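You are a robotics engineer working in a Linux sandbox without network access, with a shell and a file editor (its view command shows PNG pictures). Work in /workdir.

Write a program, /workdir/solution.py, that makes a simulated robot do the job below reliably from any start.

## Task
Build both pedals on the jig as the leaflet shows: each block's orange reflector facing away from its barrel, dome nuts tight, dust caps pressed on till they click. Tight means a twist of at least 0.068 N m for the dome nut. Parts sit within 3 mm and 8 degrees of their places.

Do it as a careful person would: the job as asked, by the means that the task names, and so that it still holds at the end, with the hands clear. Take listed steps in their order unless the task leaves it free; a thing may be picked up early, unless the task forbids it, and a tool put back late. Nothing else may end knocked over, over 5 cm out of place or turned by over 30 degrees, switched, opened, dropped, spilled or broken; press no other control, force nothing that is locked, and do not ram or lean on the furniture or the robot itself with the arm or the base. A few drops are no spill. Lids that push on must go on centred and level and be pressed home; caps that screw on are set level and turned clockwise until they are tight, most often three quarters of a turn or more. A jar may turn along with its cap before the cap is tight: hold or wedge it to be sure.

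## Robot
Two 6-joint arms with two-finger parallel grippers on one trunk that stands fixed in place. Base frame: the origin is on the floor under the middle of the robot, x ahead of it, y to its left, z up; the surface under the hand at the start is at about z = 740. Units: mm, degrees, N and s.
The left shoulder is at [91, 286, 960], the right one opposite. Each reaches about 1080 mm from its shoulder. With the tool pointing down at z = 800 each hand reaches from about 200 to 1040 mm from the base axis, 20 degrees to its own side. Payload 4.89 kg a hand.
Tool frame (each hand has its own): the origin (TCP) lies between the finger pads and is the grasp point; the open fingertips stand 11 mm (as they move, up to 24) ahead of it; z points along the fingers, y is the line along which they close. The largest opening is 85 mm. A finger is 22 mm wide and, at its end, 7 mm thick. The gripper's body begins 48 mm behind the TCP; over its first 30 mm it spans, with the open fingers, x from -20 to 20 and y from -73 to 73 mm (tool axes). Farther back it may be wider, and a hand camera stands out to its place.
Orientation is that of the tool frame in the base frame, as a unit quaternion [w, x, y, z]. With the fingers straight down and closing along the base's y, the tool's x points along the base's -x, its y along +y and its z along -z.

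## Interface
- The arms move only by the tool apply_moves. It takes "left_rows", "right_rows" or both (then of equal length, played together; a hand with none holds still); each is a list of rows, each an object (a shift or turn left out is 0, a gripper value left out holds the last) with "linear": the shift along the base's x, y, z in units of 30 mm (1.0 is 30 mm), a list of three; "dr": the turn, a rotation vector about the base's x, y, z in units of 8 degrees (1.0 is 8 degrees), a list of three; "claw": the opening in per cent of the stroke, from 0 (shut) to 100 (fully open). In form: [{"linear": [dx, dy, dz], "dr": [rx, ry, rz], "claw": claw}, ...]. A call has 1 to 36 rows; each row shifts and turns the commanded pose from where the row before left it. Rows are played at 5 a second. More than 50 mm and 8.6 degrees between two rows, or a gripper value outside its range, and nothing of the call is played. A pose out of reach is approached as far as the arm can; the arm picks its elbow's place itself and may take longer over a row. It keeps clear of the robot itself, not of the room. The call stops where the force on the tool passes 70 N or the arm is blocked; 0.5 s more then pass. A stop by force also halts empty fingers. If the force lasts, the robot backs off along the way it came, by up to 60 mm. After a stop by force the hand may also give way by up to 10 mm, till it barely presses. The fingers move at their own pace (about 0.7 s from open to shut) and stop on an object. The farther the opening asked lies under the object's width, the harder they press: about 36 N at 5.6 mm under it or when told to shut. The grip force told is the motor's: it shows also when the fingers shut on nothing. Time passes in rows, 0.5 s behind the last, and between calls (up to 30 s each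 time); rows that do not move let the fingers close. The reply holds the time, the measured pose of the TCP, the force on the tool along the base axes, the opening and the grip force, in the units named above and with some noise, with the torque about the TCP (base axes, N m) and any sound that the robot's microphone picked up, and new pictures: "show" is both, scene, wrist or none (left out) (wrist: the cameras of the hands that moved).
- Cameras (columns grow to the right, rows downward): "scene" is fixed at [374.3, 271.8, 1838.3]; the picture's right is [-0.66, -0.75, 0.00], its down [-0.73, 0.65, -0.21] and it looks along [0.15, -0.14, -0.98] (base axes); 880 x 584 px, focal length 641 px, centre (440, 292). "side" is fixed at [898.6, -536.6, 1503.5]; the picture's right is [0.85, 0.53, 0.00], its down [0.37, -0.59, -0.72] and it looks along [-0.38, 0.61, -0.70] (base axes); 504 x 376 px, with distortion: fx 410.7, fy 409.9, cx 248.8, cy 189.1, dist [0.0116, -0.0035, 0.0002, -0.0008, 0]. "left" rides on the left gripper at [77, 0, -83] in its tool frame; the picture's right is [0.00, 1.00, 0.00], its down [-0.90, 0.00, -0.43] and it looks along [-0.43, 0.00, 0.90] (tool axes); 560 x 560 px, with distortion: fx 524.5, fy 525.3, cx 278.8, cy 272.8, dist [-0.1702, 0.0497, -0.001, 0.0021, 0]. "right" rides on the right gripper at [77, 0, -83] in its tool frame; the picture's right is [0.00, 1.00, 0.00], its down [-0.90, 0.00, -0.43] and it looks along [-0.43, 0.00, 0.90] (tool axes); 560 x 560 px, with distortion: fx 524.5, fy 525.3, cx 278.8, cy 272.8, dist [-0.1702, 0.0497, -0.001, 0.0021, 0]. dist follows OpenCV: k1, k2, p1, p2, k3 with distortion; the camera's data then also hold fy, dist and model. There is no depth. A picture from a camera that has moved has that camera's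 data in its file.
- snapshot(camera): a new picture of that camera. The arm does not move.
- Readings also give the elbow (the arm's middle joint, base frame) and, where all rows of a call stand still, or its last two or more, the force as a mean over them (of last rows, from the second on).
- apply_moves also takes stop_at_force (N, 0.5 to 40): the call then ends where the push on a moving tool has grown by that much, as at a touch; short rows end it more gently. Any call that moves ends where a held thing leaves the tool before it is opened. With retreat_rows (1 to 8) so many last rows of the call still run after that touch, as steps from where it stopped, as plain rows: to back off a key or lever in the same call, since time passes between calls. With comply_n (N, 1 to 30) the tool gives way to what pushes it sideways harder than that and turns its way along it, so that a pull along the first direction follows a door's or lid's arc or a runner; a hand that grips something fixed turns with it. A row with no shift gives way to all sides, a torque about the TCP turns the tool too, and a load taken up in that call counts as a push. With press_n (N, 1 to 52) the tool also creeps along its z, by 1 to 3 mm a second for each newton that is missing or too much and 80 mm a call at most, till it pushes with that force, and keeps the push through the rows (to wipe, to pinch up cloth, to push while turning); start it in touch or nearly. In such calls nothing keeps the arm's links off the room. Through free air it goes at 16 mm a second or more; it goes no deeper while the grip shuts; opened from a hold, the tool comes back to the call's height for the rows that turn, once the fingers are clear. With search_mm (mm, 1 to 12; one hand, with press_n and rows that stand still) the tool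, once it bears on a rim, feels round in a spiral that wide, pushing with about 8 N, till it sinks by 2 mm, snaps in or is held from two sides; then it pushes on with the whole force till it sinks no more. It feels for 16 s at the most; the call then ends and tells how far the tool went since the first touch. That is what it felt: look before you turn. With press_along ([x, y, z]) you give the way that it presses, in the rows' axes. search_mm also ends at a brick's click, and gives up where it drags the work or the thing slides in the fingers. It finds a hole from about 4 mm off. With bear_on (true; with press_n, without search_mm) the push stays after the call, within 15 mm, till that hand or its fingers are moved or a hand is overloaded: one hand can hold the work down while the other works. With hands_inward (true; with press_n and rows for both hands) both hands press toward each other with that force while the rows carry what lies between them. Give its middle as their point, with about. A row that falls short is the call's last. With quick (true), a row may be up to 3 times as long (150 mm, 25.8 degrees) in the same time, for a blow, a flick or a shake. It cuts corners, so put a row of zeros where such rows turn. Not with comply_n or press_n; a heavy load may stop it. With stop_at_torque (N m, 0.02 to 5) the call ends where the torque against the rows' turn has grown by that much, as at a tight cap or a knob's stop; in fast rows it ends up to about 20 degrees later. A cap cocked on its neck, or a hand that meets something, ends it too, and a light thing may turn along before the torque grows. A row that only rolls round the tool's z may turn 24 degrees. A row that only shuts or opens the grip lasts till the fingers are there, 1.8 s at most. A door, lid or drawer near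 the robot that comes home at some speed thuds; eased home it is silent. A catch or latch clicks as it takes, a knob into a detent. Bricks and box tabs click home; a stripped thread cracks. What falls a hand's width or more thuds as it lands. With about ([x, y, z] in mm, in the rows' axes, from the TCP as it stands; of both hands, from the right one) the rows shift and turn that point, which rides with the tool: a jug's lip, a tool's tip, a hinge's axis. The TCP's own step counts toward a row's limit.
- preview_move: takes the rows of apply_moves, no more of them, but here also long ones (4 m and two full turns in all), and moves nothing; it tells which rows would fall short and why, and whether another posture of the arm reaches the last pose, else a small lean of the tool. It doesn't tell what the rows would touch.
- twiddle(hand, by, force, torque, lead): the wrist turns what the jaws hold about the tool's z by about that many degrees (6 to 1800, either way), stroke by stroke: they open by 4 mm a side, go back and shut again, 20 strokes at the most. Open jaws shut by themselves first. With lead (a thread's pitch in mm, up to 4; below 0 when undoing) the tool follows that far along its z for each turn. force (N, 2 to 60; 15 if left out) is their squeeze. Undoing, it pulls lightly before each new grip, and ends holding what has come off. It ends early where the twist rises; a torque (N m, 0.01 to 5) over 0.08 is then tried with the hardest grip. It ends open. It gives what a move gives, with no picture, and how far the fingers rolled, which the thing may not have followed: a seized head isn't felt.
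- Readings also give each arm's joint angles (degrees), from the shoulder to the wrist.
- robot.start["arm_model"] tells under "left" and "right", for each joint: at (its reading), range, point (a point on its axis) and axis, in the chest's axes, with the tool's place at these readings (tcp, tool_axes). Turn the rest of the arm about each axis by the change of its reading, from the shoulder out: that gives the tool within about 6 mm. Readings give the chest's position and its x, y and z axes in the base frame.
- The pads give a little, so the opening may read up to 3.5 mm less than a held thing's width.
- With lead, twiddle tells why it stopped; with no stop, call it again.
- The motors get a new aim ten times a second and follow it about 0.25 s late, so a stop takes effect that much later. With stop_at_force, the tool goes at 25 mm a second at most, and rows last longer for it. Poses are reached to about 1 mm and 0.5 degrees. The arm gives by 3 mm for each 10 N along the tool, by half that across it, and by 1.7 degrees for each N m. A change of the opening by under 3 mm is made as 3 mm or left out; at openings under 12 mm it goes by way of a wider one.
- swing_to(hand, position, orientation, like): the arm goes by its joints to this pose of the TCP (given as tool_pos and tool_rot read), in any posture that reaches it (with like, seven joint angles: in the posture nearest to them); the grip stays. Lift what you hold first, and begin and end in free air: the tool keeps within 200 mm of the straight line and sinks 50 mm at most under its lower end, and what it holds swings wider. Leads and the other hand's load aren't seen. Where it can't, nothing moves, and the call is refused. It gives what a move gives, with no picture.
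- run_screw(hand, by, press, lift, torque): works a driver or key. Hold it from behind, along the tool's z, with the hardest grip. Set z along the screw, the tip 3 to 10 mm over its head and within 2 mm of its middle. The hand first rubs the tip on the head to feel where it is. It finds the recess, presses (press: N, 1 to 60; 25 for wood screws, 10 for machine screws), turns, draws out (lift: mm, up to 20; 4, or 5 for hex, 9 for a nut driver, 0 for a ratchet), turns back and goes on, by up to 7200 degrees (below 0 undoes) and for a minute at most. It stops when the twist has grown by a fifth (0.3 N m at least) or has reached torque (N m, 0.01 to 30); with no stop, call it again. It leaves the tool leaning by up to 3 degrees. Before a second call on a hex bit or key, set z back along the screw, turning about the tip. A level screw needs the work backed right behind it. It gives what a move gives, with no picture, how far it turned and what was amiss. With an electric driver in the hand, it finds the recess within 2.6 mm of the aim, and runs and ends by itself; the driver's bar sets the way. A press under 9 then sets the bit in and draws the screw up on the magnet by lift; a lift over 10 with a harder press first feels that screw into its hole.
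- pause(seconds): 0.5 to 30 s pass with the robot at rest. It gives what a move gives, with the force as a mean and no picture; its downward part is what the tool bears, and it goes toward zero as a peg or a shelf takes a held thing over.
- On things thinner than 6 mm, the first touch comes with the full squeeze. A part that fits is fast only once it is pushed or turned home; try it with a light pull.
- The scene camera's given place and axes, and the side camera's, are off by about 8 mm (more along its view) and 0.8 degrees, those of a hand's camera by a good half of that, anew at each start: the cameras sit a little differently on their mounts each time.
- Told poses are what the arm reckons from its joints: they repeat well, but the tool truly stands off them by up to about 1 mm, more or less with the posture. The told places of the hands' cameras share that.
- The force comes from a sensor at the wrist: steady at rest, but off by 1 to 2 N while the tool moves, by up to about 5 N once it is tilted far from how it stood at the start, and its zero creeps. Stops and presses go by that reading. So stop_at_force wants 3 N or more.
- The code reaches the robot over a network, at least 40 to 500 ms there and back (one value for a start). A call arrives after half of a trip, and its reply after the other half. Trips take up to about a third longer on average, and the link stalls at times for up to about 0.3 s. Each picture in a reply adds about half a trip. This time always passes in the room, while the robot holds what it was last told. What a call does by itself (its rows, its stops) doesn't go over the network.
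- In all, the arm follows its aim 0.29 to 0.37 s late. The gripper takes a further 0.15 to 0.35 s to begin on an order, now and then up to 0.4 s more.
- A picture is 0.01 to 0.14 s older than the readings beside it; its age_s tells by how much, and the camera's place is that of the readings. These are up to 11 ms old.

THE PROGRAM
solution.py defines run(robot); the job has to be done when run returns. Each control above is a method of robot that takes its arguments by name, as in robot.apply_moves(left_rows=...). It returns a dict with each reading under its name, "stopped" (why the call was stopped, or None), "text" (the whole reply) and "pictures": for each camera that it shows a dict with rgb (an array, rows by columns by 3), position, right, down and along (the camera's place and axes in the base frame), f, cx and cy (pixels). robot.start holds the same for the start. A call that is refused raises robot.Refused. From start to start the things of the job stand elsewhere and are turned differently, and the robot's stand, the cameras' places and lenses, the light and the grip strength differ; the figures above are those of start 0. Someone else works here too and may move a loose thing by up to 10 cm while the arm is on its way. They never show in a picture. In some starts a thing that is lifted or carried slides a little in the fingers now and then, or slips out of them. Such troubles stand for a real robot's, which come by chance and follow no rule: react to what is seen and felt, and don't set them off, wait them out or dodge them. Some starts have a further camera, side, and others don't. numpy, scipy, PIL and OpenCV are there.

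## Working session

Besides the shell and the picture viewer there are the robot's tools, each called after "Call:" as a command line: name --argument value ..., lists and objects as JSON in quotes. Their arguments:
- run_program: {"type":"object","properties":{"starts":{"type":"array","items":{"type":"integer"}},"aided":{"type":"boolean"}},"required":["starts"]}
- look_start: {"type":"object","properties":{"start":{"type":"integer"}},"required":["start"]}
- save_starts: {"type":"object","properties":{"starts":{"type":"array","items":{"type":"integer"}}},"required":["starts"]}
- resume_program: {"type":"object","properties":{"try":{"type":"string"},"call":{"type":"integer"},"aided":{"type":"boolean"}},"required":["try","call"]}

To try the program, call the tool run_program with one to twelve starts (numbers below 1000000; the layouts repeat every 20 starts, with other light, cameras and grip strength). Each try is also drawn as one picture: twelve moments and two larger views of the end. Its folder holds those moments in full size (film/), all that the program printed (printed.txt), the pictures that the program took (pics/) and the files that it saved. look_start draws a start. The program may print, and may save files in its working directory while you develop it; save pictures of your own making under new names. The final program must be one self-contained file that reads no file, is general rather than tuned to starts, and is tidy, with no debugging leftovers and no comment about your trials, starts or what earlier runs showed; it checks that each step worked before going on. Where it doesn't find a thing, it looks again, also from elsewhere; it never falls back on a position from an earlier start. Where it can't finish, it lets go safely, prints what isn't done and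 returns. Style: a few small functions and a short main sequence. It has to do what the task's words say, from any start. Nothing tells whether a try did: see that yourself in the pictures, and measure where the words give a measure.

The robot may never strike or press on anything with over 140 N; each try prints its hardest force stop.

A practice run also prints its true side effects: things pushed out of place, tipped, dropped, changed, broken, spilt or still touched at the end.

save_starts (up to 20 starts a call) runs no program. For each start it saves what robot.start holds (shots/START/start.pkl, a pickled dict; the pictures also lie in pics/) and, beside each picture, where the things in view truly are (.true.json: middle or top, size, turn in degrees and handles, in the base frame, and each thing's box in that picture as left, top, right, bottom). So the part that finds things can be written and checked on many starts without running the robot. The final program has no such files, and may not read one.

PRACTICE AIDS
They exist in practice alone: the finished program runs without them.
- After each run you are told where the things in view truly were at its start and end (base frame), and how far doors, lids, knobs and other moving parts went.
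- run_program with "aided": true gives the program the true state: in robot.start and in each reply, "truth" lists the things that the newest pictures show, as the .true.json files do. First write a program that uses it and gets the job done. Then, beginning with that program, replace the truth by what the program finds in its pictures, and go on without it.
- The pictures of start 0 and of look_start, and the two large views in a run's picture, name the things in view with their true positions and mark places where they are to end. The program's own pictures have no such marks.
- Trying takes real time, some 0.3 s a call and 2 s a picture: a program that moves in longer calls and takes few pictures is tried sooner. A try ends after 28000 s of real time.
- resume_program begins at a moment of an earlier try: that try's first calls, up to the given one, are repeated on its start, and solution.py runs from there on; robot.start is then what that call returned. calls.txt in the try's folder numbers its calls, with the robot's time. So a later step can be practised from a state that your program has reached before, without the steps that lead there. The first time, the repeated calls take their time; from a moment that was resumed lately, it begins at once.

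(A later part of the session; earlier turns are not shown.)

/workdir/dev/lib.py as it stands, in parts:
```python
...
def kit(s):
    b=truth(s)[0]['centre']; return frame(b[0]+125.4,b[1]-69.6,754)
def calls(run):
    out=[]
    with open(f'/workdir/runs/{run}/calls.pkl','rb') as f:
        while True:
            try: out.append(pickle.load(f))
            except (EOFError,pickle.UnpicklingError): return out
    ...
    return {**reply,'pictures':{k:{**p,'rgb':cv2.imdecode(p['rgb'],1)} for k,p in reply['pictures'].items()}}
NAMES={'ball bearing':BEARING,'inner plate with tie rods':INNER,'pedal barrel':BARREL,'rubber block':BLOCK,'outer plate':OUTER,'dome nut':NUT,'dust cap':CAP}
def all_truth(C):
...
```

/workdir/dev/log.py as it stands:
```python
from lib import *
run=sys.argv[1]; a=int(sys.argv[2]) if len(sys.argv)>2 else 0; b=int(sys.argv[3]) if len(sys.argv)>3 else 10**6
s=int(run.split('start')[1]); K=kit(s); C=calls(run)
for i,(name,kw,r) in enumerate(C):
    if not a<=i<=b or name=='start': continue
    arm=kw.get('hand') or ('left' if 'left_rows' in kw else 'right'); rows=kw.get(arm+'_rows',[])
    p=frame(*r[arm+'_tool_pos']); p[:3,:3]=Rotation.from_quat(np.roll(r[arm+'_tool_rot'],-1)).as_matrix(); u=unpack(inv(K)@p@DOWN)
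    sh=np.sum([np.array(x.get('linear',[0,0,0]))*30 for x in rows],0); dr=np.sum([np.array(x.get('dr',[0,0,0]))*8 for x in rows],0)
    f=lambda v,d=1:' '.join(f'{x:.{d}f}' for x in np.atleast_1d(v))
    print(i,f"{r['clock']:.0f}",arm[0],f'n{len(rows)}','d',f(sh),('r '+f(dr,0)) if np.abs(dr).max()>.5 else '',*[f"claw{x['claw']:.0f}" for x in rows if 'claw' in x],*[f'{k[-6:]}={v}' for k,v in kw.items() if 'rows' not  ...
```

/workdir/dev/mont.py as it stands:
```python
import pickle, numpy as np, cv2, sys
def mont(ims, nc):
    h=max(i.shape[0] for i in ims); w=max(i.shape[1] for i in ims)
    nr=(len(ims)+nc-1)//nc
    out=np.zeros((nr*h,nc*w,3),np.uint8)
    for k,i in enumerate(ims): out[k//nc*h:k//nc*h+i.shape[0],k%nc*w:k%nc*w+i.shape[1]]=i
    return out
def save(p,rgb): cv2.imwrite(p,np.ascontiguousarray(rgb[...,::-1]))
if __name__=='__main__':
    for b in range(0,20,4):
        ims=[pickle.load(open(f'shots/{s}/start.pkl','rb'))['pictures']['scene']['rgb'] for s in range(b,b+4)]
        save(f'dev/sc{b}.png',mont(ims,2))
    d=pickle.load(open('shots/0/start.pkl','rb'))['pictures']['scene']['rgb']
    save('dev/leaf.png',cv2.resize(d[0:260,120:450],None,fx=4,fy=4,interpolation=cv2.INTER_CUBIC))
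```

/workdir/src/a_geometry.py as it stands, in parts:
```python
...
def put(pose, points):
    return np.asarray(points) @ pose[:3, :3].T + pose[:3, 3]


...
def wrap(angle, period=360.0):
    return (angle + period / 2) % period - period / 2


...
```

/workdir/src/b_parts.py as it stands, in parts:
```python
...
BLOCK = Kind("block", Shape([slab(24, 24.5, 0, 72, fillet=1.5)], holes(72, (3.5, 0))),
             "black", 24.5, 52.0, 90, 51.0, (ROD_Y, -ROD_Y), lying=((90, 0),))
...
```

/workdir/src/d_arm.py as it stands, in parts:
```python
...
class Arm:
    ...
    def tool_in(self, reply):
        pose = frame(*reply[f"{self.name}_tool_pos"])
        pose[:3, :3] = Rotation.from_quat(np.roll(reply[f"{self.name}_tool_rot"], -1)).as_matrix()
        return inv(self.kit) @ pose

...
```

```bash
cd /workdir/dev && python log.py 011_start25 | awk '$2>455 && $2<512' | cut -c1-190; sed -n 20,32p ../runs/011_start25/log.txt; python - <<'E'
from lib import *
C=calls('011_start25'); K=kit(25)
for i,(n,kw,r) in enumerate(C):
    if r.get('truth') and 400<r['clock']:
        print(i,round(r['clock']),[(put(inv(K),t['centre']).round().tolist(),t['yaw'],t['tilt']) for t in r['truth'] if t['name']=='rubber block'])
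E
```

```text
195 456 l n2 d -0.1 -6.1 31.3  | @ -1.7 99.4 215.1 -90.0 0.2 0.0 F 0.0 0.9 -0.3 Tz 0.0 g 85.1 0.0  
196 457 l n1 d 0.0 0.0 0.0  show=wrist | @ -1.6 99.4 215.1 -90.0 0.2 0.0 F -0.2 0.9 -0.2 Tz 0.0 g 85.1 0.0  
197 461 l n12 d -399.8 326.2 84.8 r -0 -0 90 | @ -400.6 425.5 299.8 0.2 -0.3 -0.1 F -0.1 -0.2 -0.1 Tz 0.02 g 85.1 0.0  
198 466 r n19 d 351.4 463.8 -104.5 r -0 0 -45 | @ -49.4 -150.2 195.6 -44.9 0.4 -0.0 F -0.2 0.4 0.5 Tz 0.02 g 85.1 0.1  
199 467 r n1 d 0.0 0.0 0.0  show=wrist | @ -49.5 -150.3 195.7 -44.9 0.4 -0.0 F -0.3 0.7 0.3 Tz 0.01 g 85.1 0.1  
200 470 r n10 d 41.9 -49.7 -60.4 r -8 -20 44 | @ -7.4 -200.3 135.5 0.0 -20.1 -0.2 F 0.4 -0.9 1.2 Tz 0.06 g 85.1 0.0  
201 471 r n1 d 0.0 0.0 0.0  show=wrist | @ -7.4 -200.2 135.7 0.0 -20.1 -0.2 F 0.3 -0.5 1.0 Tz 0.04 g 85.1 0.1  
202 474 r n1 d 0.0 0.0 0.0  claw45 | @ -7.4 -200.2 135.6 0.0 -20.1 -0.2 F 0.6 -0.3 1.4 Tz 0.04 g 38.8 0.1  
203 475 r n1 d -0.4 0.1 0.0  | @ -7.5 -200.3 135.6 -0.2 -20.5 0.3 F 0.7 -0.8 1.1 Tz 0.06 g 38.8 0.1  
204 478 r n13 d -0.3 0.2 -60.7  _force=5.0 | @ -7.6 -199.8 74.5 -0.2 -20.5 0.3 F 0.6 -0.6 1.9 Tz 0.03 g 38.8 0.1  
205 480 r n1 d 0.0 0.0 0.0  claw0 | @ -7.7 -199.8 74.6 -0.2 -20.5 0.3 F 0.3 0.1 2.2 Tz 0.0 g 23.9 41.8  
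206 481 r n1 d 0.0 0.0 0.0  show=wrist | @ -7.7 -199.8 74.6 -0.2 -20.5 0.3 F 0.3 0.3 2.7 Tz -0.01 g 23.9 41.7  
207 484 r n5 d 0.0 0.0 20.0  _force=10 | @ -7.5 -200.0 94.7 -0.2 -20.5 0.3 F 0.7 0.0 0.4 Tz 0.0 g 23.9 41.6  
208 488 r n17 d 7.9 237.2 144.3 r -1 0 91 | @ 0.3 37.9 238.5 91.0 -20.2 -0.2 F -0.1 0.6 0.1 Tz 0.02 g 23.9 42.1  
209 489 r n1 d 0.0 0.0 0.0  show=wrist | @ 0.6 37.7 238.4 91.0 -20.2 -0.2 F -0.6 0.2 0.3 Tz 0.0 g 23.9 41.8  
210 491 r n2 d 0.1 0.6 -25.4 r -0 0 1 | @ 0.7 37.7 212.8 92.3 -19.8 0.0 F -0.1 0.1 0.5 Tz 0.02 g 23.9 41.6  
211 494 r n9 d 0.0 0.0 -12.8  _force=8 | @ 1.1 38.2 200.7 92.3 -19.8 0.0 F -0.8 0.1 0.9 Tz -0.03 g 23.9 41.3  
212 498 r n15 d 0.0 0.0 -70.2  _force=8 | @ 0.8 38.6 130.3 92.3 -19.8 0.0 F -0.8 0.0 1.2 Tz -0.01 g 23.9 42.2  
213 500 r n8 d 0.0 0.0 -7.8  _force=5.0 | @ 1.2 37.9 125.8 92.3 -19.9 -0.1 F -0.4 0.5 1.5 Tz -0.03 g 23.9 42.0 stopped in row 8 (right hand): the force on the tool changed by as much as was 
214 502 r n1 d 0.0 0.0 0.0  claw38 | @ 1.1 38.0 125.8 92.3 -19.9 -0.1 F -0.5 0.3 1.3 Tz 0.0 g 32.9 0.0  
215 504 r n3 d 0.0 0.0 58.0  | @ 0.6 38.1 183.8 92.3 -19.9 -0.1 F -0.1 0.7 0.7 Tz 0.0 g 32.9 0.0  
216 506 r n1 d 0.0 0.0 0.0  claw100 | @ 0.6 38.0 183.7 92.3 -19.9 -0.1 F -0.5 0.8 0.7 Tz -0.02 g 85.1 0.1  
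217 507 r n4 d -8.0 6.5 31.6 r -20 -1 0 | @ -7.7 44.3 215.0 92.1 -0.2 0.3 F 0.1 1.0 0.3 Tz 0.0 g 85.1 0.1  
218 508 r n1 d 0.0 0.0 0.0  show=wrist | @ -7.8 44.4 215.0 92.1 -0.1 0.2 F 0.3 1.2 0.8 Tz 0.0 g 85.1 0.0  
    on block (0, 0) -0.2 [0.4 0.5]
  seated block left 457.2 0.68 [-0.4 74.7  1.3]
    slide [0.55 0.61] [-0.3 -0.   0.1 -0.1  0.2  0. ]
    on block (0, 0) 0.3 [ 0.5 -0.4]
  seated block right 508.5 0.32 [-0.7 76.2  2.2]
    slide [0.58 0.61] [-0.1  0.1  0.1 -0.  -0.1  0.2]
    on block (0, 0) -0.6 [-0.1  0.3]
  seated block right 568.2 0.53 [  0.1 -74.9   0.1]
    slide [0.88 0.56] [ 0.7  0.1 -0.6 -0.  -0.3  0.2]
    on block (0, 0) -0.1 [-0.  -0.6]
  seated block left 623.1 0.72 [ -0.7 -75.3  -1.4]
    slide [0.39 0.8 ] [ 0.2 -0.  -0.2 -0.   0.1 -0. ]
    on outer plate (0, 0) 0.8 [ 0.3 -0.7]
171 401 [([63.0, 165.0, 36.0], -119.0, 0), ([72.0, 404.0, 36.0], 117.0, 0), ([-0.0, -200.0, 36.0], 180.0, 0), ([25.0, -312.0, 36.0], -59.0, 0)]
172 404 [([63.0, 165.0, 36.0], -119.0, 0), ([72.0, 404.0, 36.0], 117.0, 0), ([-0.0, -200.0, 36.0], 180.0, 0), ([25.0, -312.0, 36.0], -59.0, 0)]
173 405 [([63.0, 165.0, 36.0], -119.0, 0), ([72.0, 404.0, 36.0], 117.0, 0), ([-0.0, -200.0, 36.0], 180.0, 0), ([25.0, -312.0, 36.0], -59.0, 0)]
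174 406 [([63.0, 165.0, 36.0], -119.0, 0), ([72.0, 404.0, 36.0], 117.0, 0), ([-0.0, -200.0, 36.0], 180.0, 0), ([25.0, -312.0, 36.0], -59.0, 0)]
175 410 [([63.0, 165.0, 36.0], -119.0, 0), ([72.0, 404.0, 36.0], 117.0, 0), ([-0.0, -200.0, 36.0], 180.0, 0), ([25.0, -312.0, 36.0], -59.0, 0)]
176 414 [([63.0, 165.0, 36.0], -119.0, 0), ([72.0, 404.0, 36.0], 117.0, 0), ([-0.0, -200.0, 36.0], 180.0, 0), ([25.0, -312.0, 36.0], -59.0, 0)]
177 415 [([63.0, 165.0, 36.0], -119.0, 0), ([72.0, 404.0, 36.0], 117.0, 0), ([-0.0, -200.0, 36.0], 180.0, 0), ([25.0, -312.0, 36.0], -59.0, 0)]
178 418 [([63.0, 165.0, 36.0], -119.0, 0), ([72.0, 404.0, 36.0], 117.0, 0), ([-0.0, -200.0, 36.0], 180.0, 0), ([25.0, -312.0, 36.0], -59.0, 0)]
179 420 [([63.0, 165.0, 36.0], -119.0, 0), ([72.0, 404.0, 36.0], 117.0, 0), ([-0.0, -200.0, 36.0], 180.0, 0), ([25.0, -312.0, 36.0], -59.0, 0)]
180 422 [([63.0, 165.0, 36.0], -119.0, 0), ([72.0, 404.0, 36.0], 117.0, 0), ([-0.0, -200.0, 36.0], 180.0, 0), ([25.0, -312.0, 36.0], -59.0, 0)]
181 423 [([63.0, 165.0, 36.0], -119.0, 0), ([72.0, 404.0, 36.0], 117.0, 0), ([-0.0, -200.0, 36.0], 180.0, 0), ([25.0, -312.0, 36.0], -59.0, 0)]
182 426 [([63.0, 165.0, 36.0], -119.0, 0), ([72.0, 404.0, 36.0], 117.0, 0), ([-0.0, -200.0, 36.0], 180.0, 0), ([25.0, -312.0, 36.0], -59.0, 0)]
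183 428 [([63.0, 165.0, 36.0], -118.0, 0), ([72.0, 404.0, 36.0], 117.0, 0), ([-0.0, -200.0, 36.0], 180.0, 0), ([25.0, -312.0, 36.0], -59.0, 0)]
184 429 [([63.0, 165.0, 36.0], -118.0, 0), ([72.0, 404.0, 36.0], 117.0, 0), ([-0.0, -200.0, 36.0], 180.0, 0), ([25.0, -312.0, 36.0], -59.0, 0)]
185 431 [([63.0, 165.0, 55.0], -118.0, 0), ([72.0, 404.0, 36.0], 117.0, 0), ([-0.0, -200.0, 36.0], 180.0, 0), ([25.0, -312.0, 36.0], -59.0, 0)]
186 437 [([-1.0, 105.0, 201.0], 91.0, 0), ([72.0, 404.0, 36.0], 117.0, 0), ([-0.0, -200.0, 36.0], 180.0, 0), ([25.0, -312.0, 36.0], -59.0, 0)]
187 438 [([-1.0, 105.0, 201.0], 91.0, 0), ([72.0, 404.0, 36.0], 117.0, 0), ([-0.0, -200.0, 36.0], 180.0, 0), ([25.0, -312.0, 36.0], -59.0, 0)]
188 440 [([-1.0, 106.0, 174.0], 90.0, 0), ([72.0, 404.0, 36.0], 117.0, 0), ([-0.0, -200.0, 36.0], 180.0, 0), ([25.0, -312.0, 36.0], -59.0, 0)]
189 443 [([-1.0, 106.0, 162.0], 90.0, 0), ([72.0, 404.0, 36.0], 117.0, 0), ([-0.0, -200.0, 36.0], 180.0, 0), ([25.0, -312.0, 36.0], -59.0, 0)]
190 447 [([-0.0, 106.0, 92.0], 90.0, 0), ([72.0, 404.0, 36.0], 117.0, 0), ([-0.0, -200.0, 36.0], 180.0, 0), ([25.0, -312.0, 36.0], -59.0, 0)]
191 449 [([-0.0, 106.0, 87.0], 90.0, 0), ([72.0, 404.0, 36.0], 117.0, 0), ([-0.0, -200.0, 36.0], 180.0, 0), ([25.0, -312.0, 36.0], -59.0, 0)]
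192 451 [([-0.0, 106.0, 87.0], 90.0, 0), ([72.0, 404.0, 36.0], 117.0, 0), ([-0.0, -200.0, 36.0], 180.0, 0), ([25.0, -312.0, 36.0], -59.0, 0)]
193 453 [([-0.0, 106.0, 87.0], 90.0, 0), ([72.0, 404.0, 36.0], 117.0, 0), ([-0.0, -200.0, 36.0], 180.0, 0), ([25.0, -312.0, 36.0], -59.0, 0)]
194 455 [([-0.0, 106.0, 87.0], 90.0, 0), ([72.0, 404.0, 36.0], 117.0, 0), ([-0.0, -200.0, 36.0], 180.0, 0), ([25.0, -312.0, 36.0], -59.0, 0)]
195 456 [([-0.0, 106.0, 87.0], 90.0, 0), ([72.0, 404.0, 36.0], 117.0, 0), ([-0.0, -200.0, 36.0], 180.0, 0), ([25.0, -312.0, 36.0], -59.0, 0)]
196 457 [([-0.0, 106.0, 87.0], 90.0, 0), ([72.0, 404.0, 36.0], 117.0, 0), ([-0.0, -200.0, 36.0], 180.0, 0), ([25.0, -312.0, 36.0], -59.0, 0)]
197 461 [([-0.0, 106.0, 87.0], 90.0, 0), ([72.0, 404.0, 36.0], 117.0, 0), ([-0.0, -200.0, 36.0], 180.0, 0), ([25.0, -312.0, 36.0], -59.0, 0)]
198 466 [([-0.0, 106.0, 87.0], 90.0, 0), ([72.0, 404.0, 36.0], 117.0, 0), ([-0.0, -200.0, 36.0], 180.0, 0), ([25.0, -312.0, 36.0], -59.0, 0)]
199 467 [([-0.0, 106.0, 87.0], 90.0, 0), ([72.0, 404.0, 36.0], 117.0, 0), ([-0.0, -200.0, 36.0], 180.0, 0), ([25.0, -312.0, 36.0], -59.0, 0)]
200 470 [([-0.0, 106.0, 87.0], 90.0, 0), ([72.0, 404.0, 36.0], 117.0, 0), ([-0.0, -200.0, 36.0], 180.0, 0), ([25.0, -312.0, 36.0], -59.0, 0)]
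201 471 [([-0.0, 106.0, 87.0], 90.0, 0), ([72.0, 404.0, 36.0], 117.0, 0), ([-0.0, -200.0, 36.0], 180.0, 0), ([25.0, -312.0, 36.0], -59.0, 0)]
202 474 [([-0.0, 106.0, 87.0], 90.0, 0), ([72.0, 404.0, 36.0], 117.0, 0), ([-0.0, -200.0, 36.0], 180.0, 0), ([25.0, -312.0, 36.0], -59.0, 0)]
203 475 [([-0.0, 106.0, 87.0], 90.0, 0), ([72.0, 404.0, 36.0], 117.0, 0), ([-0.0, -200.0, 36.0], 180.0, 0), ([25.0, -312.0, 36.0], -59.0, 0)]
204 478 [([-0.0, 106.0, 87.0], 90.0, 0), ([72.0, 404.0, 36.0], 117.0, 0), ([-0.0, -200.0, 36.0], 180.0, 0), ([25.0, -312.0, 36.0], -59.0, 0)]
205 480 [([-0.0, 106.0, 87.0], 90.0, 0), ([72.0, 404.0, 36.0], 117.0, 0), ([-0.0, -200.0, 36.0], -180.0, 0), ([25.0, -312.0, 36.0], -59.0, 0)]
206 481 [([-0.0, 106.0, 87.0], 90.0, 0), ([72.0, 404.0, 36.0], 117.0, 0), ([-0.0, -200.0, 36.0], -180.0, 0), ([25.0, -312.0, 36.0], -59.0, 0)]
207 484 [([-0.0, 106.0, 87.0], 90.0, 0), ([72.0, 404.0, 36.0], 117.0, 0), ([-0.0, -200.0, 56.0], -180.0, 0), ([25.0, -312.0, 36.0], -59.0, 0)]
208 488 [([-0.0, 106.0, 87.0], 90.0, 0), ([72.0, 404.0, 36.0], 117.0, 0), ([1.0, 45.0, 200.0], -89.0, 1), ([25.0, -312.0, 36.0], -59.0, 0)]
209 489 [([-0.0, 106.0, 87.0], 90.0, 0), ([72.0, 404.0, 36.0], 117.0, 0), ([1.0, 45.0, 200.0], -89.0, 1), ([25.0, -312.0, 36.0], -59.0, 0)]
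210 491 [([-0.0, 106.0, 87.0], 90.0, 0), ([72.0, 404.0, 36.0], 117.0, 0), ([1.0, 45.0, 174.0], -88.0, 1), ([25.0, -312.0, 36.0], -59.0, 0)]
211 494 [([-0.0, 107.0, 87.0], 90.0, 0), ([72.0, 404.0, 36.0], 117.0, 0), ([1.0, 45.0, 162.0], -88.0, 1), ([25.0, -312.0, 36.0], -59.0, 0)]
212 498 [([-1.0, 107.0, 87.0], 91.0, 1), ([72.0, 404.0, 36.0], 117.0, 0), ([1.0, 45.0, 92.0], -88.0, 1), ([25.0, -312.0, 36.0], -59.0, 0)]
213 500 [([-3.0, 107.0, 89.0], 141.0, 1), ([72.0, 404.0, 36.0], 117.0, 0), ([1.0, 45.0, 87.0], -88.0, 1), ([25.0, -312.0, 36.0], -59.0, 0)]
214 502 [([-3.0, 107.0, 89.0], 141.0, 1), ([72.0, 404.0, 36.0], 117.0, 0), ([2.0, 45.0, 87.0], -87.0, 0), ([25.0, -312.0, 36.0], -59.0, 0)]
215 504 [([-3.0, 107.0, 89.0], 141.0, 1), ([72.0, 404.0, 36.0], 117.0, 0), ([2.0, 45.0, 87.0], -87.0, 0), ([25.0, -312.0, 36.0], -59.0, 0)]
216 506 [([-3.0, 107.0, 89.0], 141.0, 1), ([72.0, 404.0, 36.0], 117.0, 0), ([2.0, 45.0, 87.0], -87.0, 0), ([25.0, -312.0, 36.0], -59.0, 0)]
217 507 [([-3.0, 107.0, 89.0], 141.0, 1), ([72.0, 404.0, 36.0], 117.0, 0), ([2.0, 45.0, 87.0], -87.0, 0), ([25.0, -312.0, 36.0], -59.0, 0)]
218 508 [([-3.0, 107.0, 89.0], 141.0, 1), ([72.0, 404.0, 36.0], 117.0, 0), ([2.0, 45.0, 87.0], -87.0, 0), ([25.0, -312.0, 36.0], -59.0, 0)]
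219 513 [([-3.0, 107.0, 89.0], 141.0, 1), ([72.0, 404.0, 36.0], 117.0, 0), ([2.0, 45.0, 87.0], -87.0, 0), ([25.0, -312.0, 36.0], -59.0, 0)]
220 514 [([-3.0, 107.0, 89.0], 141.0, 1), ([72.0, 404.0, 36.0], 117.0, 0), ([2.0, 45.0, 87.0], -87.0, 0), ([25.0, -312.0, 36.0], -59.0, 0)]
221 520 [([-3.0, 107.0, 89.0], 141.0, 1), ([72.0, 404.0, 36.0], 117.0, 0), ([2.0, 45.0, 87.0], -87.0, 0), ([25.0, -312.0, 36.0], -59.0, 0)]
222 521 [([-3.0, 107.0, 89.0], 141.0, 1), ([72.0, 404.0, 36.0], 117.0, 0), ([2.0, 45.0, 87.0], -87.0, 0), ([25.0, -312.0, 36.0], -59.0, 0)]
223 529 [([-3.0, 107.0, 89.0], 141.0, 1), ([72.0, 404.0, 36.0], 117.0, 0), ([2.0, 45.0, 87.0], -87.0, 0), ([25.0, -312.0, 36.0], -59.0, 0)]
224 530 [([-3.0, 107.0, 89.0], 141.0, 1), ([72.0, 404.0, 36.0], 117.0, 0), ([2.0, 45.0, 87.0], -87.0, 0), ([25.0, -312.0, 36.0], -59.0, 0)]
225 532 [([-3.0, 107.0, 89.0], 141.0, 1), ([72.0, 404.0, 36.0], 117.0, 0), ([2.0, 45.0, 87.0], -87.0, 0), ([25.0, -312.0, 36.0], -59.0, 0)]
226 533 [([-3.0, 107.0, 89.0], 141.0, 1), ([72.0, 404.0, 36.0], 117.0, 0), ([2.0, 45.0, 87.0], -87.0, 0), ([25.0, -312.0, 36.0], -59.0, 0)]
227 537 [([-3.0, 107.0, 89.0], 141.0, 1), ([72.0, 404.0, 36.0], 117.0, 0), ([2.0, 45.0, 87.0], -87.0, 0), ([25.0, -312.0, 36.0], -59.0, 0)]
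228 538 [([-3.0, 107.0, 89.0], 141.0, 1), ([72.0, 404.0, 36.0], 117.0, 0), ([2.0, 45.0, 87.0], -87.0, 0), ([25.0, -312.0, 36.0], -59.0, 0)]
229 540 [([-3.0, 107.0, 89.0], 141.0, 1), ([72.0, 404.0, 36.0], 117.0, 0), ([2.0, 45.0, 87.0], -87.0, 0), ([25.0, -312.0, 36.0], -59.0, 0)]
230 542 [([-3.0, 107.0, 89.0], 141.0, 1), ([72.0, 404.0, 36.0], 117.0, 0), ([2.0, 45.0, 87.0], -87.0, 0), ([25.0, -312.0, 56.0], -59.0, 0)]
231 548 [([-3.0, 107.0, 89.0], 141.0, 1), ([72.0, 404.0, 36.0], 117.0, 0), ([2.0, 45.0, 87.0], -87.0, 0), ([1.0, -44.0, 201.0], 89.0, 1)]
232 549 [([-3.0, 107.0, 89.0], 141.0, 1), ([72.0, 404.0, 36.0], 117.0, 0), ([2.0, 45.0, 87.0], -87.0, 0), ([1.0, -44.0, 201.0], 89.0, 1)]
233 551 [([-3.0, 107.0, 89.0], 141.0, 1), ([72.0, 404.0, 36.0], 117.0, 0), ([2.0, 45.0, 87.0], -87.0, 0), ([-0.0, -44.0, 175.0], 90.0, 1)]
234 553 [([-3.0, 107.0, 89.0], 141.0, 1), ([72.0, 404.0, 36.0], 117.0, 0), ([2.0, 45.0, 87.0], -87.0, 0), ([-0.0, -43.0, 161.0], 90.0, 1)]
235 557 [([-3.0, 107.0, 89.0], 141.0, 1), ([72.0, 404.0, 36.0], 117.0, 0), ([2.0, 45.0, 87.0], -87.0, 0), ([-0.0, -43.0, 93.0], 90.0, 1)]
236 560 [([-3.0, 106.0, 89.0], 140.0, 1), ([72.0, 404.0, 36.0], 117.0, 0), ([2.0, 45.0, 87.0], -87.0, 0), ([-0.0, -43.0, 87.0], 90.0, 1)]
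237 562 [([-3.0, 106.0, 89.0], 140.0, 1), ([72.0, 404.0, 36.0], 117.0, 0), ([2.0, 45.0, 87.0], -87.0, 0), ([-0.0, -43.0, 87.0], 90.0, 0)]
238 563 [([-3.0, 106.0, 89.0], 140.0, 1), ([72.0, 404.0, 36.0], 117.0, 0), ([2.0, 45.0, 87.0], -87.0, 0), ([-0.0, -43.0, 87.0], 90.0, 0)]
239 565 [([-3.0, 106.0, 89.0], 140.0, 1), ([72.0, 404.0, 36.0], 117.0, 0), ([2.0, 45.0, 87.0], -87.0, 0), ([-0.0, -43.0, 87.0], 90.0, 0)]
240 567 [([-3.0, 106.0, 89.0], 140.0, 1), ([72.0, 404.0, 36.0], 117.0, 0), ([2.0, 45.0, 87.0], -87.0, 0), ([-0.0, -43.0, 87.0], 90.0, 0)]
241 568 [([-3.0, 106.0, 89.0], 140.0, 1), ([72.0, 404.0, 36.0], 117.0, 0), ([2.0, 45.0, 87.0], -87.0, 0), ([-0.0, -43.0, 87.0], 90.0, 0)]
242 573 [([-3.0, 106.0, 89.0], 140.0, 1), ([72.0, 404.0, 36.0], 117.0, 0), ([2.0, 45.0, 87.0], -87.0, 0), ([-0.0, -43.0, 87.0], 90.0, 0)]
243 576 [([-3.0, 106.0, 89.0], 140.0, 1), ([72.0, 404.0, 36.0], 117.0, 0), ([2.0, 45.0, 87.0], -87.0, 0), ([-0.0, -43.0, 87.0], 90.0, 0)]
244 577 [([-3.0, 106.0, 89.0], 140.0, 1), ([72.0, 404.0, 36.0], 117.0, 0), ([2.0, 45.0, 87.0], -87.0, 0), ([-0.0, -43.0, 87.0], 90.0, 0)]
245 583 [([-3.0, 106.0, 89.0], 140.0, 1), ([72.0, 404.0, 36.0], 117.0, 0), ([2.0, 45.0, 87.0], -87.0, 0), ([-0.0, -43.0, 87.0], 90.0, 0)]
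246 584 [([-3.0, 106.0, 89.0], 140.0, 1), ([72.0, 404.0, 36.0], 117.0, 0), ([2.0, 45.0, 87.0], -87.0, 0), ([-0.0, -43.0, 87.0], 90.0, 0)]
247 586 [([-3.0, 106.0, 89.0], 140.0, 1), ([72.0, 404.0, 36.0], 117.0, 0), ([2.0, 45.0, 87.0], -87.0, 0), ([-0.0, -43.0, 87.0], 90.0, 0)]
248 587 [([-3.0, 106.0, 89.0], 140.0, 1), ([72.0, 404.0, 36.0], 117.0, 0), ([2.0, 45.0, 87.0], -87.0, 0), ([-0.0, -43.0, 87.0], 90.0, 0)]
249 591 [([-3.0, 106.0, 89.0], 140.0, 1), ([72.0, 404.0, 36.0], 117.0, 0), ([2.0, 45.0, 87.0], -87.0, 0), ([-0.0, -43.0, 87.0], 90.0, 0)]
250 592 [([-3.0, 106.0, 89.0], 140.0, 1), ([71.0, 404.0, 36.0], 117.0, 0), ([2.0, 45.0, 87.0], -87.0, 0), ([-0.0, -43.0, 87.0], 90.0, 0)]
251 594 [([-3.0, 106.0, 89.0], 140.0, 1), ([71.0, 404.0, 36.0], 117.0, 0), ([2.0, 45.0, 87.0], -87.0, 0), ([-0.0, -43.0, 87.0], 90.0, 0)]
252 596 [([-3.0, 106.0, 89.0], 140.0, 1), ([72.0, 403.0, 56.0], 117.0, 0), ([2.0, 45.0, 87.0], -87.0, 0), ([-0.0, -43.0, 87.0], 90.0, 0)]
253 603 [([-3.0, 106.0, 89.0], 140.0, 1), ([-0.0, -105.0, 200.0], -90.0, 1), ([2.0, 45.0, 87.0], -87.0, 0), ([-0.0, -43.0, 87.0], 90.0, 0)]
254 604 [([-3.0, 106.0, 89.0], 140.0, 1), ([-0.0, -105.0, 200.0], -90.0, 1), ([2.0, 45.0, 87.0], -87.0, 0), ([-0.0, -43.0, 87.0], 90.0, 0)]
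255 606 [([-3.0, 106.0, 89.0], 140.0, 1), ([-1.0, -107.0, 174.0], -90.0, 1), ([2.0, 45.0, 87.0], -87.0, 0), ([-0.0, -43.0, 87.0], 90.0, 0)]
256 609 [([-3.0, 106.0, 89.0], 140.0, 1), ([-0.0, -106.0, 162.0], -90.0, 1), ([2.0, 45.0, 87.0], -87.0, 0), ([1.0, -44.0, 87.0], 89.0, 0)]
257 613 [([-3.0, 106.0, 89.0], 140.0, 1), ([-1.0, -106.0, 91.0], -90.0, 1), ([2.0, 45.0, 87.0], -87.0, 0), ([1.0, -44.0, 87.0], 88.0, 0)]
258 616 [([-3.0, 106.0, 89.0], 140.0, 1), ([-1.0, -106.0, 87.0], -90.0, 1), ([1.0, 45.0, 87.0], -87.0, 0), ([1.0, -44.0, 87.0], 88.0, 0)]
259 617 [([-2.0, 106.0, 89.0], 140.0, 1), ([-1.0, -106.0, 87.0], -90.0, 0), ([1.0, 45.0, 87.0], -87.0, 0), ([1.0, -44.0, 87.0], 88.0, 0)]
260 618 [([-2.0, 106.0, 89.0], 140.0, 1), ([-1.0, -106.0, 87.0], -90.0, 0), ([1.0, 45.0, 87.0], -87.0, 0), ([1.0, -44.0, 87.0], 88.0, 0)]
261 620 [([-2.0, 106.0, 89.0], 140.0, 1), ([-1.0, -106.0, 87.0], -90.0, 0), ([1.0, 45.0, 87.0], -87.0, 0), ([1.0, -44.0, 87.0], 88.0, 0)]
262 622 [([-2.0, 106.0, 89.0], 140.0, 1), ([-1.0, -106.0, 87.0], -90.0, 0), ([1.0, 45.0, 87.0], -87.0, 0), ([1.0, -44.0, 87.0], 88.0, 0)]
263 623 [([-2.0, 106.0, 89.0], 140.0, 1), ([-1.0, -106.0, 87.0], -90.0, 0), ([1.0, 45.0, 87.0], -87.0, 0), ([1.0, -44.0, 87.0], 88.0, 0)]
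264 630 [([-2.0, 106.0, 89.0], 140.0, 1), ([-1.0, -106.0, 87.0], -90.0, 0), ([1.0, 45.0, 87.0], -87.0, 0), ([1.0, -44.0, 87.0], 88.0, 0)]
265 631 [([-2.0, 106.0, 89.0], 140.0, 1), ([-1.0, -106.0, 87.0], -90.0, 0), ([1.0, 45.0, 87.0], -87.0, 0), ([1.0, -44.0, 87.0], 88.0, 0)]
266 633 [([-2.0, 106.0, 89.0], 140.0, 1), ([-1.0, -106.0, 87.0], -90.0, 0), ([1.0, 45.0, 87.0], -87.0, 0), ([1.0, -44.0, 87.0], 88.0, 0)]
267 634 [([-2.0, 106.0, 89.0], 140.0, 1), ([-1.0, -106.0, 87.0], -90.0, 0), ([1.0, 45.0, 87.0], -87.0, 0), ([1.0, -44.0, 87.0], 88.0, 0)]
268 640 [([-2.0, 106.0, 89.0], 140.0, 1), ([-1.0, -106.0, 87.0], -90.0, 0), ([1.0, 45.0, 87.0], -87.0, 0), ([1.0, -44.0, 87.0], 88.0, 0)]
269 641 [([-2.0, 106.0, 89.0], 140.0, 1), ([-1.0, -106.0, 87.0], -90.0, 0), ([1.0, 45.0, 87.0], -87.0, 0), ([1.0, -44.0, 87.0], 88.0, 0)]
270 643 [([-2.0, 106.0, 89.0], 140.0, 1), ([-1.0, -106.0, 87.0], -90.0, 0), ([1.0, 45.0, 87.0], -87.0, 0), ([1.0, -44.0, 87.0], 88.0, 0)]
271 645 [([-2.0, 106.0, 89.0], 140.0, 1), ([-1.0, -106.0, 87.0], -90.0, 0), ([1.0, 45.0, 87.0], -87.0, 0), ([1.0, -44.0, 87.0], 88.0, 0)]
272 651 [([-2.0, 106.0, 89.0], 140.0, 1), ([-1.0, -106.0, 87.0], -90.0, 0), ([1.0, 45.0, 87.0], -87.0, 0), ([1.0, -44.0, 87.0], 88.0, 0)]
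273 652 [([-2.0, 106.0, 89.0], 140.0, 1), ([-1.0, -106.0, 87.0], -90.0, 0), ([1.0, 45.0, 87.0], -87.0, 0), ([1.0, -44.0, 87.0], 88.0, 0)]
274 654 [([-2.0, 106.0, 89.0], 140.0, 1), ([-1.0, -106.0, 87.0], -90.0, 0), ([1.0, 45.0, 87.0], -87.0, 0), ([1.0, -44.0, 87.0], 88.0, 0)]
275 657 [([-2.0, 106.0, 89.0], 140.0, 1), ([-1.0, -106.0, 87.0], -90.0, 0), ([1.0, 45.0, 87.0], -87.0, 0), ([1.0, -44.0, 87.0], 88.0, 0)]
276 658 [([-2.0, 106.0, 89.0], 140.0, 1), ([-1.0, -106.0, 87.0], -90.0, 0), ([1.0, 45.0, 87.0], -88.0, 0), ([1.0, -44.0, 87.0], 88.0, 0)]
277 661 [([-2.0, 106.0, 89.0], 140.0, 2), ([-1.0, -106.0, 87.0], -90.0, 0), ([1.0, 45.0, 87.0], -88.0, 1), ([1.0, -44.0, 87.0], 88.0, 0)]
278 663 [([-2.0, 106.0, 89.0], 140.0, 1), ([-1.0, -106.0, 87.0], -90.0, 0), ([1.0, 45.0, 87.0], -88.0, 1), ([1.0, -44.0, 87.0], 88.0, 0)]
279 664 [([-2.0, 106.0, 89.0], 140.0, 1), ([-1.0, -106.0, 87.0], -90.0, 0), ([1.0, 45.0, 87.0], -88.0, 1), ([1.0, -44.0, 87.0], 88.0, 0)]
280 666 [([-2.0, 106.0, 89.0], 140.0, 1), ([-1.0, -106.0, 87.0], -90.0, 0), ([1.0, 45.0, 87.0], -88.0, 1), ([1.0, -44.0, 87.0], 88.0, 0)]
281 668 [([-2.0, 106.0, 89.0], 140.0, 1), ([-1.0, -106.0, 87.0], -90.0, 0), ([1.0, 45.0, 87.0], -88.0, 1), ([1.0, -44.0, 87.0], 88.0, 0)]
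282 669 [([-2.0, 106.0, 89.0], 140.0, 1), ([-1.0, -106.0, 87.0], -90.0, 0), ([1.0, 45.0, 87.0], -88.0, 1), ([1.0, -44.0, 87.0], 88.0, 0)]
283 673 [([-2.0, 106.0, 89.0], 140.0, 1), ([-1.0, -106.0, 87.0], -90.0, 0), ([1.0, 45.0, 87.0], -88.0, 1), ([1.0, -44.0, 87.0], 88.0, 0)]
284 677 [([-2.0, 106.0, 89.0], 140.0, 1), ([-1.0, -106.0, 87.0], -90.0, 0), ([1.0, 45.0, 87.0], -88.0, 1), ([1.0, -44.0, 87.0], 88.0, 0)]
285 678 [([-2.0, 106.0, 89.0], 140.0, 1), ([-1.0, -106.0, 87.0], -90.0, 0), ([1.0, 45.0, 87.0], -88.0, 1), ([1.0, -44.0, 87.0], 88.0, 0)]
286 680 [([-2.0, 106.0, 89.0], 140.0, 1), ([-1.0, -106.0, 87.0], -90.0, 0), ([1.0, 45.0, 87.0], -88.0, 1), ([1.0, -44.0, 87.0], 88.0, 0)]
287 682 [([-2.0, 106.0, 89.0], 140.0, 1), ([-1.0, -106.0, 87.0], -90.0, 0), ([1.0, 45.0, 87.0], -88.0, 1), ([1.0, -44.0, 87.0], 88.0, 0)]
288 687 [([-2.0, 106.0, 89.0], 140.0, 1), ([-1.0, -106.0, 87.0], -90.0, 0), ([1.0, 45.0, 87.0], -88.0, 1), ([1.0, -44.0, 87.0], 88.0, 0)]
289 689 [([-2.0, 106.0, 89.0], 140.0, 1), ([-1.0, -106.0, 87.0], -90.0, 0), ([1.0, 45.0, 87.0], -88.0, 1), ([1.0, -44.0, 87.0], 88.0, 0)]
290 690 [([-2.0, 106.0, 89.0], 140.0, 1), ([-1.0, -106.0, 87.0], -90.0, 0), ([1.0, 45.0, 87.0], -88.0, 1), ([1.0, -44.0, 87.0], 88.0, 0)]
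291 692 [([-2.0, 106.0, 89.0], 140.0, 1), ([-1.0, -106.0, 87.0], -90.0, 0), ([1.0, 45.0, 87.0], -88.0, 1), ([1.0, -44.0, 87.0], 88.0, 0)]
292 694 [([-2.0, 106.0, 89.0], 140.0, 1), ([-1.0, -106.0, 87.0], -90.0, 0), ([1.0, 45.0, 87.0], -88.0, 1), ([1.0, -44.0, 87.0], 88.0, 0)]
293 696 [([-2.0, 106.0, 89.0], 140.0, 1), ([-1.0, -106.0, 87.0], -90.0, 0), ([1.0, 45.0, 87.0], -88.0, 1), ([1.0, -44.0, 87.0], 88.0, 0)]
294 700 [([-2.0, 106.0, 89.0], 140.0, 1), ([-1.0, -106.0, 87.0], -90.0, 0), ([1.0, 45.0, 87.0], -88.0, 1), ([1.0, -44.0, 87.0], 88.0, 0)]
295 701 [([-2.0, 106.0, 89.0], 140.0, 1), ([-1.0, -106.0, 87.0], -90.0, 0), ([1.0, 45.0, 87.0], -88.0, 1), ([1.0, -44.0, 87.0], 88.0, 0)]
296 706 [([-2.0, 106.0, 89.0], 140.0, 1), ([-1.0, -106.0, 87.0], -90.0, 0), ([1.0, 45.0, 87.0], -88.0, 1), ([1.0, -44.0, 87.0], 88.0, 0)]
297 707 [([-2.0, 106.0, 89.0], 140.0, 1), ([-1.0, -106.0, 87.0], -90.0, 0), ([1.0, 45.0, 87.0], -88.0, 1), ([1.0, -44.0, 87.0], 88.0, 0)]
298 715 [([-2.0, 106.0, 89.0], 140.0, 1), ([-1.0, -106.0, 87.0], -90.0, 0), ([1.0, 45.0, 87.0], -88.0, 1), ([1.0, -44.0, 87.0], 88.0, 0)]
299 716 [([-2.0, 106.0, 89.0], 140.0, 1), ([-1.0, -106.0, 87.0], -90.0, 0), ([1.0, 45.0, 87.0], -88.0, 1), ([1.0, -44.0, 87.0], 88.0, 0)]
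300 724 [([-2.0, 106.0, 89.0], 140.0, 1), ([-1.0, -106.0, 87.0], -90.0, 0), ([1.0, 45.0, 87.0], -88.0, 1), ([1.0, -44.0, 87.0], 88.0, 0)]
301 726 [([-2.0, 106.0, 89.0], 140.0, 1), ([-1.0, -106.0, 87.0], -90.0, 0), ([1.0, 45.0, 87.0], -88.0, 1), ([1.0, -44.0, 87.0], 88.0, 0)]
302 728 [([-2.0, 106.0, 89.0], 140.0, 1), ([-1.0, -106.0, 87.0], -90.0, 0), ([1.0, 45.0, 87.0], -88.0, 1), ([1.0, -44.0, 87.0], 88.0, 0)]
303 729 [([-2.0, 106.0, 89.0], 140.0, 1), ([-1.0, -106.0, 87.0], -90.0, 0), ([1.0, 45.0, 87.0], -88.0, 1), ([1.0, -44.0, 87.0], 88.0, 0)]
304 734 [([-2.0, 106.0, 89.0], 140.0, 1), ([-1.0, -106.0, 87.0], -90.0, 0), ([1.0, 45.0, 87.0], -88.0, 1), ([1.0, -44.0, 87.0], 88.0, 0)]
305 736 [([-2.0, 106.0, 89.0], 140.0, 1), ([-1.0, -106.0, 87.0], -90.0, 0), ([1.0, 45.0, 87.0], -88.0, 1), ([1.0, -44.0, 87.0], 88.0, 0)]
306 737 [([-2.0, 106.0, 89.0], 140.0, 1), ([-1.0, -106.0, 87.0], -90.0, 0), ([1.0, 45.0, 87.0], -88.0, 1), ([1.0, -44.0, 87.0], 88.0, 0)]
307 739 [([-2.0, 106.0, 89.0], 140.0, 1), ([-1.0, -106.0, 87.0], -90.0, 0), ([1.0, 45.0, 87.0], -88.0, 1), ([1.0, -44.0, 87.0], 88.0, 0)]
308 742 [([-2.0, 106.0, 89.0], 140.0, 1), ([-1.0, -106.0, 87.0], -90.0, 0), ([1.0, 45.0, 87.0], -88.0, 1), ([1.0, -44.0, 87.0], 88.0, 0)]
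309 743 [([-2.0, 106.0, 89.0], 140.0, 1), ([-1.0, -106.0, 87.0], -90.0, 0), ([1.0, 45.0, 87.0], -88.0, 1), ([1.0, -44.0, 87.0], 88.0, 0)]
310 745 [([-2.0, 106.0, 89.0], 140.0, 1), ([-1.0, -106.0, 87.0], -90.0, 0), ([1.0, 45.0, 87.0], -88.0, 1), ([1.0, -44.0, 87.0], 88.0, 0)]
311 748 [([-2.0, 106.0, 89.0], 140.0, 1), ([-1.0, -106.0, 87.0], -90.0, 0), ([1.0, 45.0, 87.0], -88.0, 1), ([1.0, -44.0, 87.0], 88.0, 0)]
312 749 [([-2.0, 106.0, 89.0], 140.0, 1), ([-1.0, -106.0, 87.0], -90.0, 0), ([1.0, 45.0, 87.0], -88.0, 1), ([1.0, -44.0, 87.0], 88.0, 0)]
313 752 [([-2.0, 106.0, 89.0], 140.0, 1), ([-1.0, -106.0, 87.0], -90.0, 0), ([1.0, 45.0, 87.0], -88.0, 1), ([1.0, -44.0, 87.0], 88.0, 0)]
314 754 [([-2.0, 106.0, 89.0], 140.0, 1), ([-1.0, -106.0, 87.0], -90.0, 0), ([1.0, 44.0, 87.0], -88.0, 1), ([1.0, -44.0, 87.0], 88.0, 0)]
315 755 [([-2.0, 106.0, 89.0], 140.0, 1), ([-1.0, -106.0, 87.0], -90.0, 0), ([1.0, 44.0, 87.0], -88.0, 1), ([1.0, -44.0, 87.0], 88.0, 0)]
316 757 [([-2.0, 106.0, 89.0], 140.0, 1), ([-1.0, -106.0, 87.0], -90.0, 0), ([1.0, 44.0, 87.0], -88.0, 1), ([1.0, -44.0, 87.0], 88.0, 0)]
317 759 [([-2.0, 106.0, 89.0], 140.0, 1), ([-1.0, -106.0, 87.0], -90.0, 0), ([1.0, 44.0, 87.0], -88.0, 1), ([1.0, -44.0, 87.0], 88.0, 0)]
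318 760 [([-2.0, 106.0, 89.0], 140.0, 1), ([-1.0, -106.0, 87.0], -90.0, 0), ([1.0, 44.0, 87.0], -88.0, 1), ([1.0, -44.0, 87.0], 88.0, 0)]
319 764 [([-2.0, 106.0, 89.0], 140.0, 1), ([-1.0, -106.0, 87.0], -90.0, 0), ([1.0, 44.0, 87.0], -88.0, 1), ([1.0, -44.0, 87.0], 88.0, 0)]
```

```bash
cd /workdir/dev && cat > t16.py <<'E'
"""Lists things that moved while not near a hand."""
from lib import *
for run in sys.argv[1:]:
    s=int(run.split('start')[1]); K=kit(s); C=calls(run); prev=None
    print('==',run)
    for i,(n,kw,r) in enumerate(C):
        T=r.get('truth')
        if not T: continue
        hands=[np.array(r[a+'_tool_pos']) for a in('left','right')]
        if prev and [t['name'] for t in prev[0]]==[t['name'] for t in T]:
            for a,b in zip(prev[0],T):
                d=norm(np.subtract(a['centre'],b['centre'])); dy=abs(wrap(a['yaw']-b['yaw']))
                near=min(norm(h-np.array(t['centre'])) for hs,t in ((hands,b),(prev[1],a)) for h in hs)
                if (d>3 or (dy>10 and NAMES.get(a['name'],BLOCK).period)) and near>55:
                    print(i,round(r['clock']),a['name'],put(inv(K),a['centre']).round(),a['yaw'],'->',put(inv(K),b['centre']).round(),b['yaw'],b['tilt'],'near',round(near),r['stopped'] and r['stopped'][:60])
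        prev=T,hands
E
python t16.py $(cd ../runs; ls -d 011* 010*) | cut -c1-170 | head -70
```

```text
== 010_start0
== 010_start1
589 1169 rubber block [  -2. -105.   87.] -91.0 -> [   1. -104.   87.] -87.0 180 near 89 stopped in row 6 (right hand): the torque grew by the amount
590 1170 rubber block [   1. -104.   87.] -87.0 -> [  -2. -105.   87.] -91.0 180 near 89 None
692 1343 dome nut [  2. -43. 133.] -70.0 -> [ -2. -42. 133.] -66.0 1 near 64 stopped in row 5 (right hand): the torque grew by the amount
693 1344 dome nut [ -2. -42. 133.] -66.0 -> [  1. -41. 133.] -69.0 1 near 64 None
832 1535 rubber block [  2. 107.  87.] -4.0 -> [ -2. 106.  87.] 4.0 0 near 65 None
832 1535 rubber block [-6. 46. 87.] -96.0 -> [-1. 45. 87.] -88.0 0 near 67 None
== 010_start12
431 989 dome nut [-220.  -19.   -8.] 169.0 -> [-212.  -25.   -9.] -78.0 90 near 300 None
448 1039 ball bearing [-0. 75. 43.] -93.0 -> [ 1. 74. 53.] -93.0 4 near 196 None
448 1039 inner plate with tie rods [-1. 75. 91.] -95.0 -> [  4.  74. 100.] -95.0 4 near 205 None
448 1039 pedal barrel [-0. 75. 87.] -5.0 -> [ 4. 75. 96.] -5.0 4 near 204 None
448 1039 outer plate [ -1.  76. 125.] 85.0 -> [  7.  75. 134.] 85.0 4 near 217 None
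448 1039 rubber block [  2. 105.  87.] 85.0 -> [  6. 105.  96.] 86.0 4 near 189 None
448 1039 rubber block [  -0. -106.   87.] -89.0 -> [   6. -107.   96.] -89.0 4 near 346 None
448 1039 ball bearing [ -0. -75.  43.] -97.0 -> [  3. -75.  53.] -96.0 4 near 314 None
448 1039 inner plate with tie rods [ -0. -75.  91.] -89.0 -> [  6. -76. 100.] -89.0 4 near 320 None
448 1039 pedal barrel [ -0. -75.  87.] 45.0 -> [  5. -76.  96.] 45.0 4 near 319 None
448 1039 outer plate [ -0. -75. 125.] -89.0 -> [  9. -76. 134.] -89.0 4 near 328 None
448 1039 rubber block [-4. 44. 87.] -97.0 -> [ 1. 43. 96.] -97.0 4 near 222 None
448 1039 rubber block [ -0. -45.  87.] -1.0 -> [  5. -45.  96.] -1.0 4 near 293 None
448 1039 dome nut [  2. 106. 133.] -72.0 -> [ 10. 105. 142.] -72.0 4 near 208 None
448 1039 dome nut [-150. -200.   14.] -90.0 -> [-149. -202.   35.] -90.0 4 near 400 None
449 1040 ball bearing [ 1. 74. 53.] -93.0 -> [-9. 77. 47.] -90.0 2 near 197 stopped in row 4 (left hand): the held thing left the tool; 
449 1040 inner plate with tie rods [  4.  74. 100.] -95.0 -> [-7. 76. 95.] -89.0 2 near 205 stopped in row 4 (left hand): the held thing left the tool; 
449 1040 pedal barrel [ 4. 75. 96.] -5.0 -> [-7. 77. 91.] -3.0 2 near 204 stopped in row 4 (left hand): the held thing left the tool; 
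449 1040 outer plate [  7.  75. 134.] 85.0 -> [ -6.  77. 129.] 91.0 2 near 197 stopped in row 4 (left hand): the held thing left the tool; 
449 1040 rubber block [  6. 105.  96.] 86.0 -> [ -8. 107.  91.] 92.0 2 near 189 stopped in row 4 (left hand): the held thing left the tool; 
449 1040 rubber block [   6. -107.   96.] -89.0 -> [  -4. -104.   91.] -88.0 2 near 347 stopped in row 4 (left hand): the held thing left the tool; 
449 1040 ball bearing [  3. -75.  53.] -96.0 -> [ -6. -73.  47.] -96.0 2 near 314 stopped in row 4 (left hand): the held thing left the tool; 
449 1040 inner plate with tie rods [  6. -76. 100.] -89.0 -> [ -5. -73.  95.] -89.0 2 near 320 stopped in row 4 (left hand): the held thing left the tool; 
449 1040 pedal barrel [  5. -76.  96.] 45.0 -> [ -5. -73.  91.] 46.0 2 near 319 stopped in row 4 (left hand): the held thing left the tool; 
449 1040 outer plate [  9. -76. 134.] -89.0 -> [ -4. -73. 129.] -90.0 2 near 315 stopped in row 4 (left hand): the held thing left the tool; 
449 1040 rubber block [ 1. 43. 96.] -97.0 -> [-7. 45. 91.] -91.0 2 near 223 stopped in row 4 (left hand): the held thing left the tool; 
449 1040 rubber block [  5. -45.  96.] -1.0 -> [ -5. -42.  91.] -4.0 2 near 293 stopped in row 4 (left hand): the held thing left the tool; 
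449 1040 dome nut [ 10. 105. 142.] -72.0 -> [ -7. 107. 137.] -66.0 2 near 176 stopped in row 4 (left hand): the held thing left the tool; 
449 1040 dust cap [118. 236.   9.] 80.0 -> [107. 240.   9.] 81.0 2 near 274 stopped in row 4 (left hand): the held thing left the tool; 
449 1040 dome nut [-149. -202.   35.] -90.0 -> [-125. -185.   13.] -103.0 89 near 401 stopped in row 4 (left hand): the held thing left the tool; 
450 1042 dome nut [-125. -185.   13.] -103.0 -> [-125. -184.   13.] 1.0 89 near 421 None
== 010_start4
462 968 rubber block [-4. 43. 87.] -97.0 -> [-1. 44. 87.] -92.0 1 near 67 stopped in row 9 (left hand): the torque grew by the amount 
582 1184 rubber block [  -3. -106.   87.] -92.0 -> [   1. -106.   87.] -88.0 0 near 90 stopped in row 6 (right hand): the torque grew by the amount
583 1185 rubber block [   1. -106.   87.] -88.0 -> [  -2. -107.   87.] -92.0 0 near 90 None
743 1433 rubber block [  3. -43.  87.] 85.0 -> [ -1. -44.  87.] 90.0 1 near 89 stopped in row 11 (right hand): the torque grew by the amoun
743 1433 dome nut [  2. -43. 133.] -40.0 -> [ -2. -43. 133.] -35.0 1 near 64 stopped in row 11 (right hand): the torque grew by the amoun
748 1438 dome nut [ -0. -42. 133.] -38.0 -> [  3. -43. 133.] -41.0 0 near 64 None
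850 1610 rubber block [  2. 107.  87.] 86.0 -> [ -1. 106.  87.] 91.0 0 near 68 None
850 1610 rubber block [-4. 44. 87.] -97.0 -> [-0. 44. 87.] -91.0 0 near 68 None
857 1626 rubber block [  3. -44.  87.] 84.0 -> [ -1. -43.  87.] 93.0 0 near 66 None
857 1626 rubber block [  -3. -105.   87.] -94.0 -> [   1. -105.   87.] -86.0 0 near 67 None
== 011_start22
== 011_start23
161 379 pedal barrel [-78. 374.  42.] -107.0 -> [-14. 283.  11.] -179.0 90 near 58 stopped in row 8 (left hand): the held thing left the tool; 
== 011_start25
213 500 rubber block [ -1. 107.  87.] 91.0 -> [ -3. 107.  89.] 141.0 1 near 78 stopped in row 8 (right hand): the force on the tool changed
== 011_start26
222 500 dome nut [-150. -260.   14.] -90.0 -> [-150. -200.   14.] -90.0 0 near 312 None
== 011_start27
== 011_start28
== 011_start29
== 011_start31
== 011_start33
257 565 rubber block [ -0. -44.  87.] 89.0 -> [ -2. -43.  87.] 129.0 0 near 78 None
== 011_start36
== 011_start37
== 011_start39
238 481 inner plate with tie rods [-0. 75. 91.] -91.0 -> [-1. 72. 91.] -91.0 4 near 124 None
```

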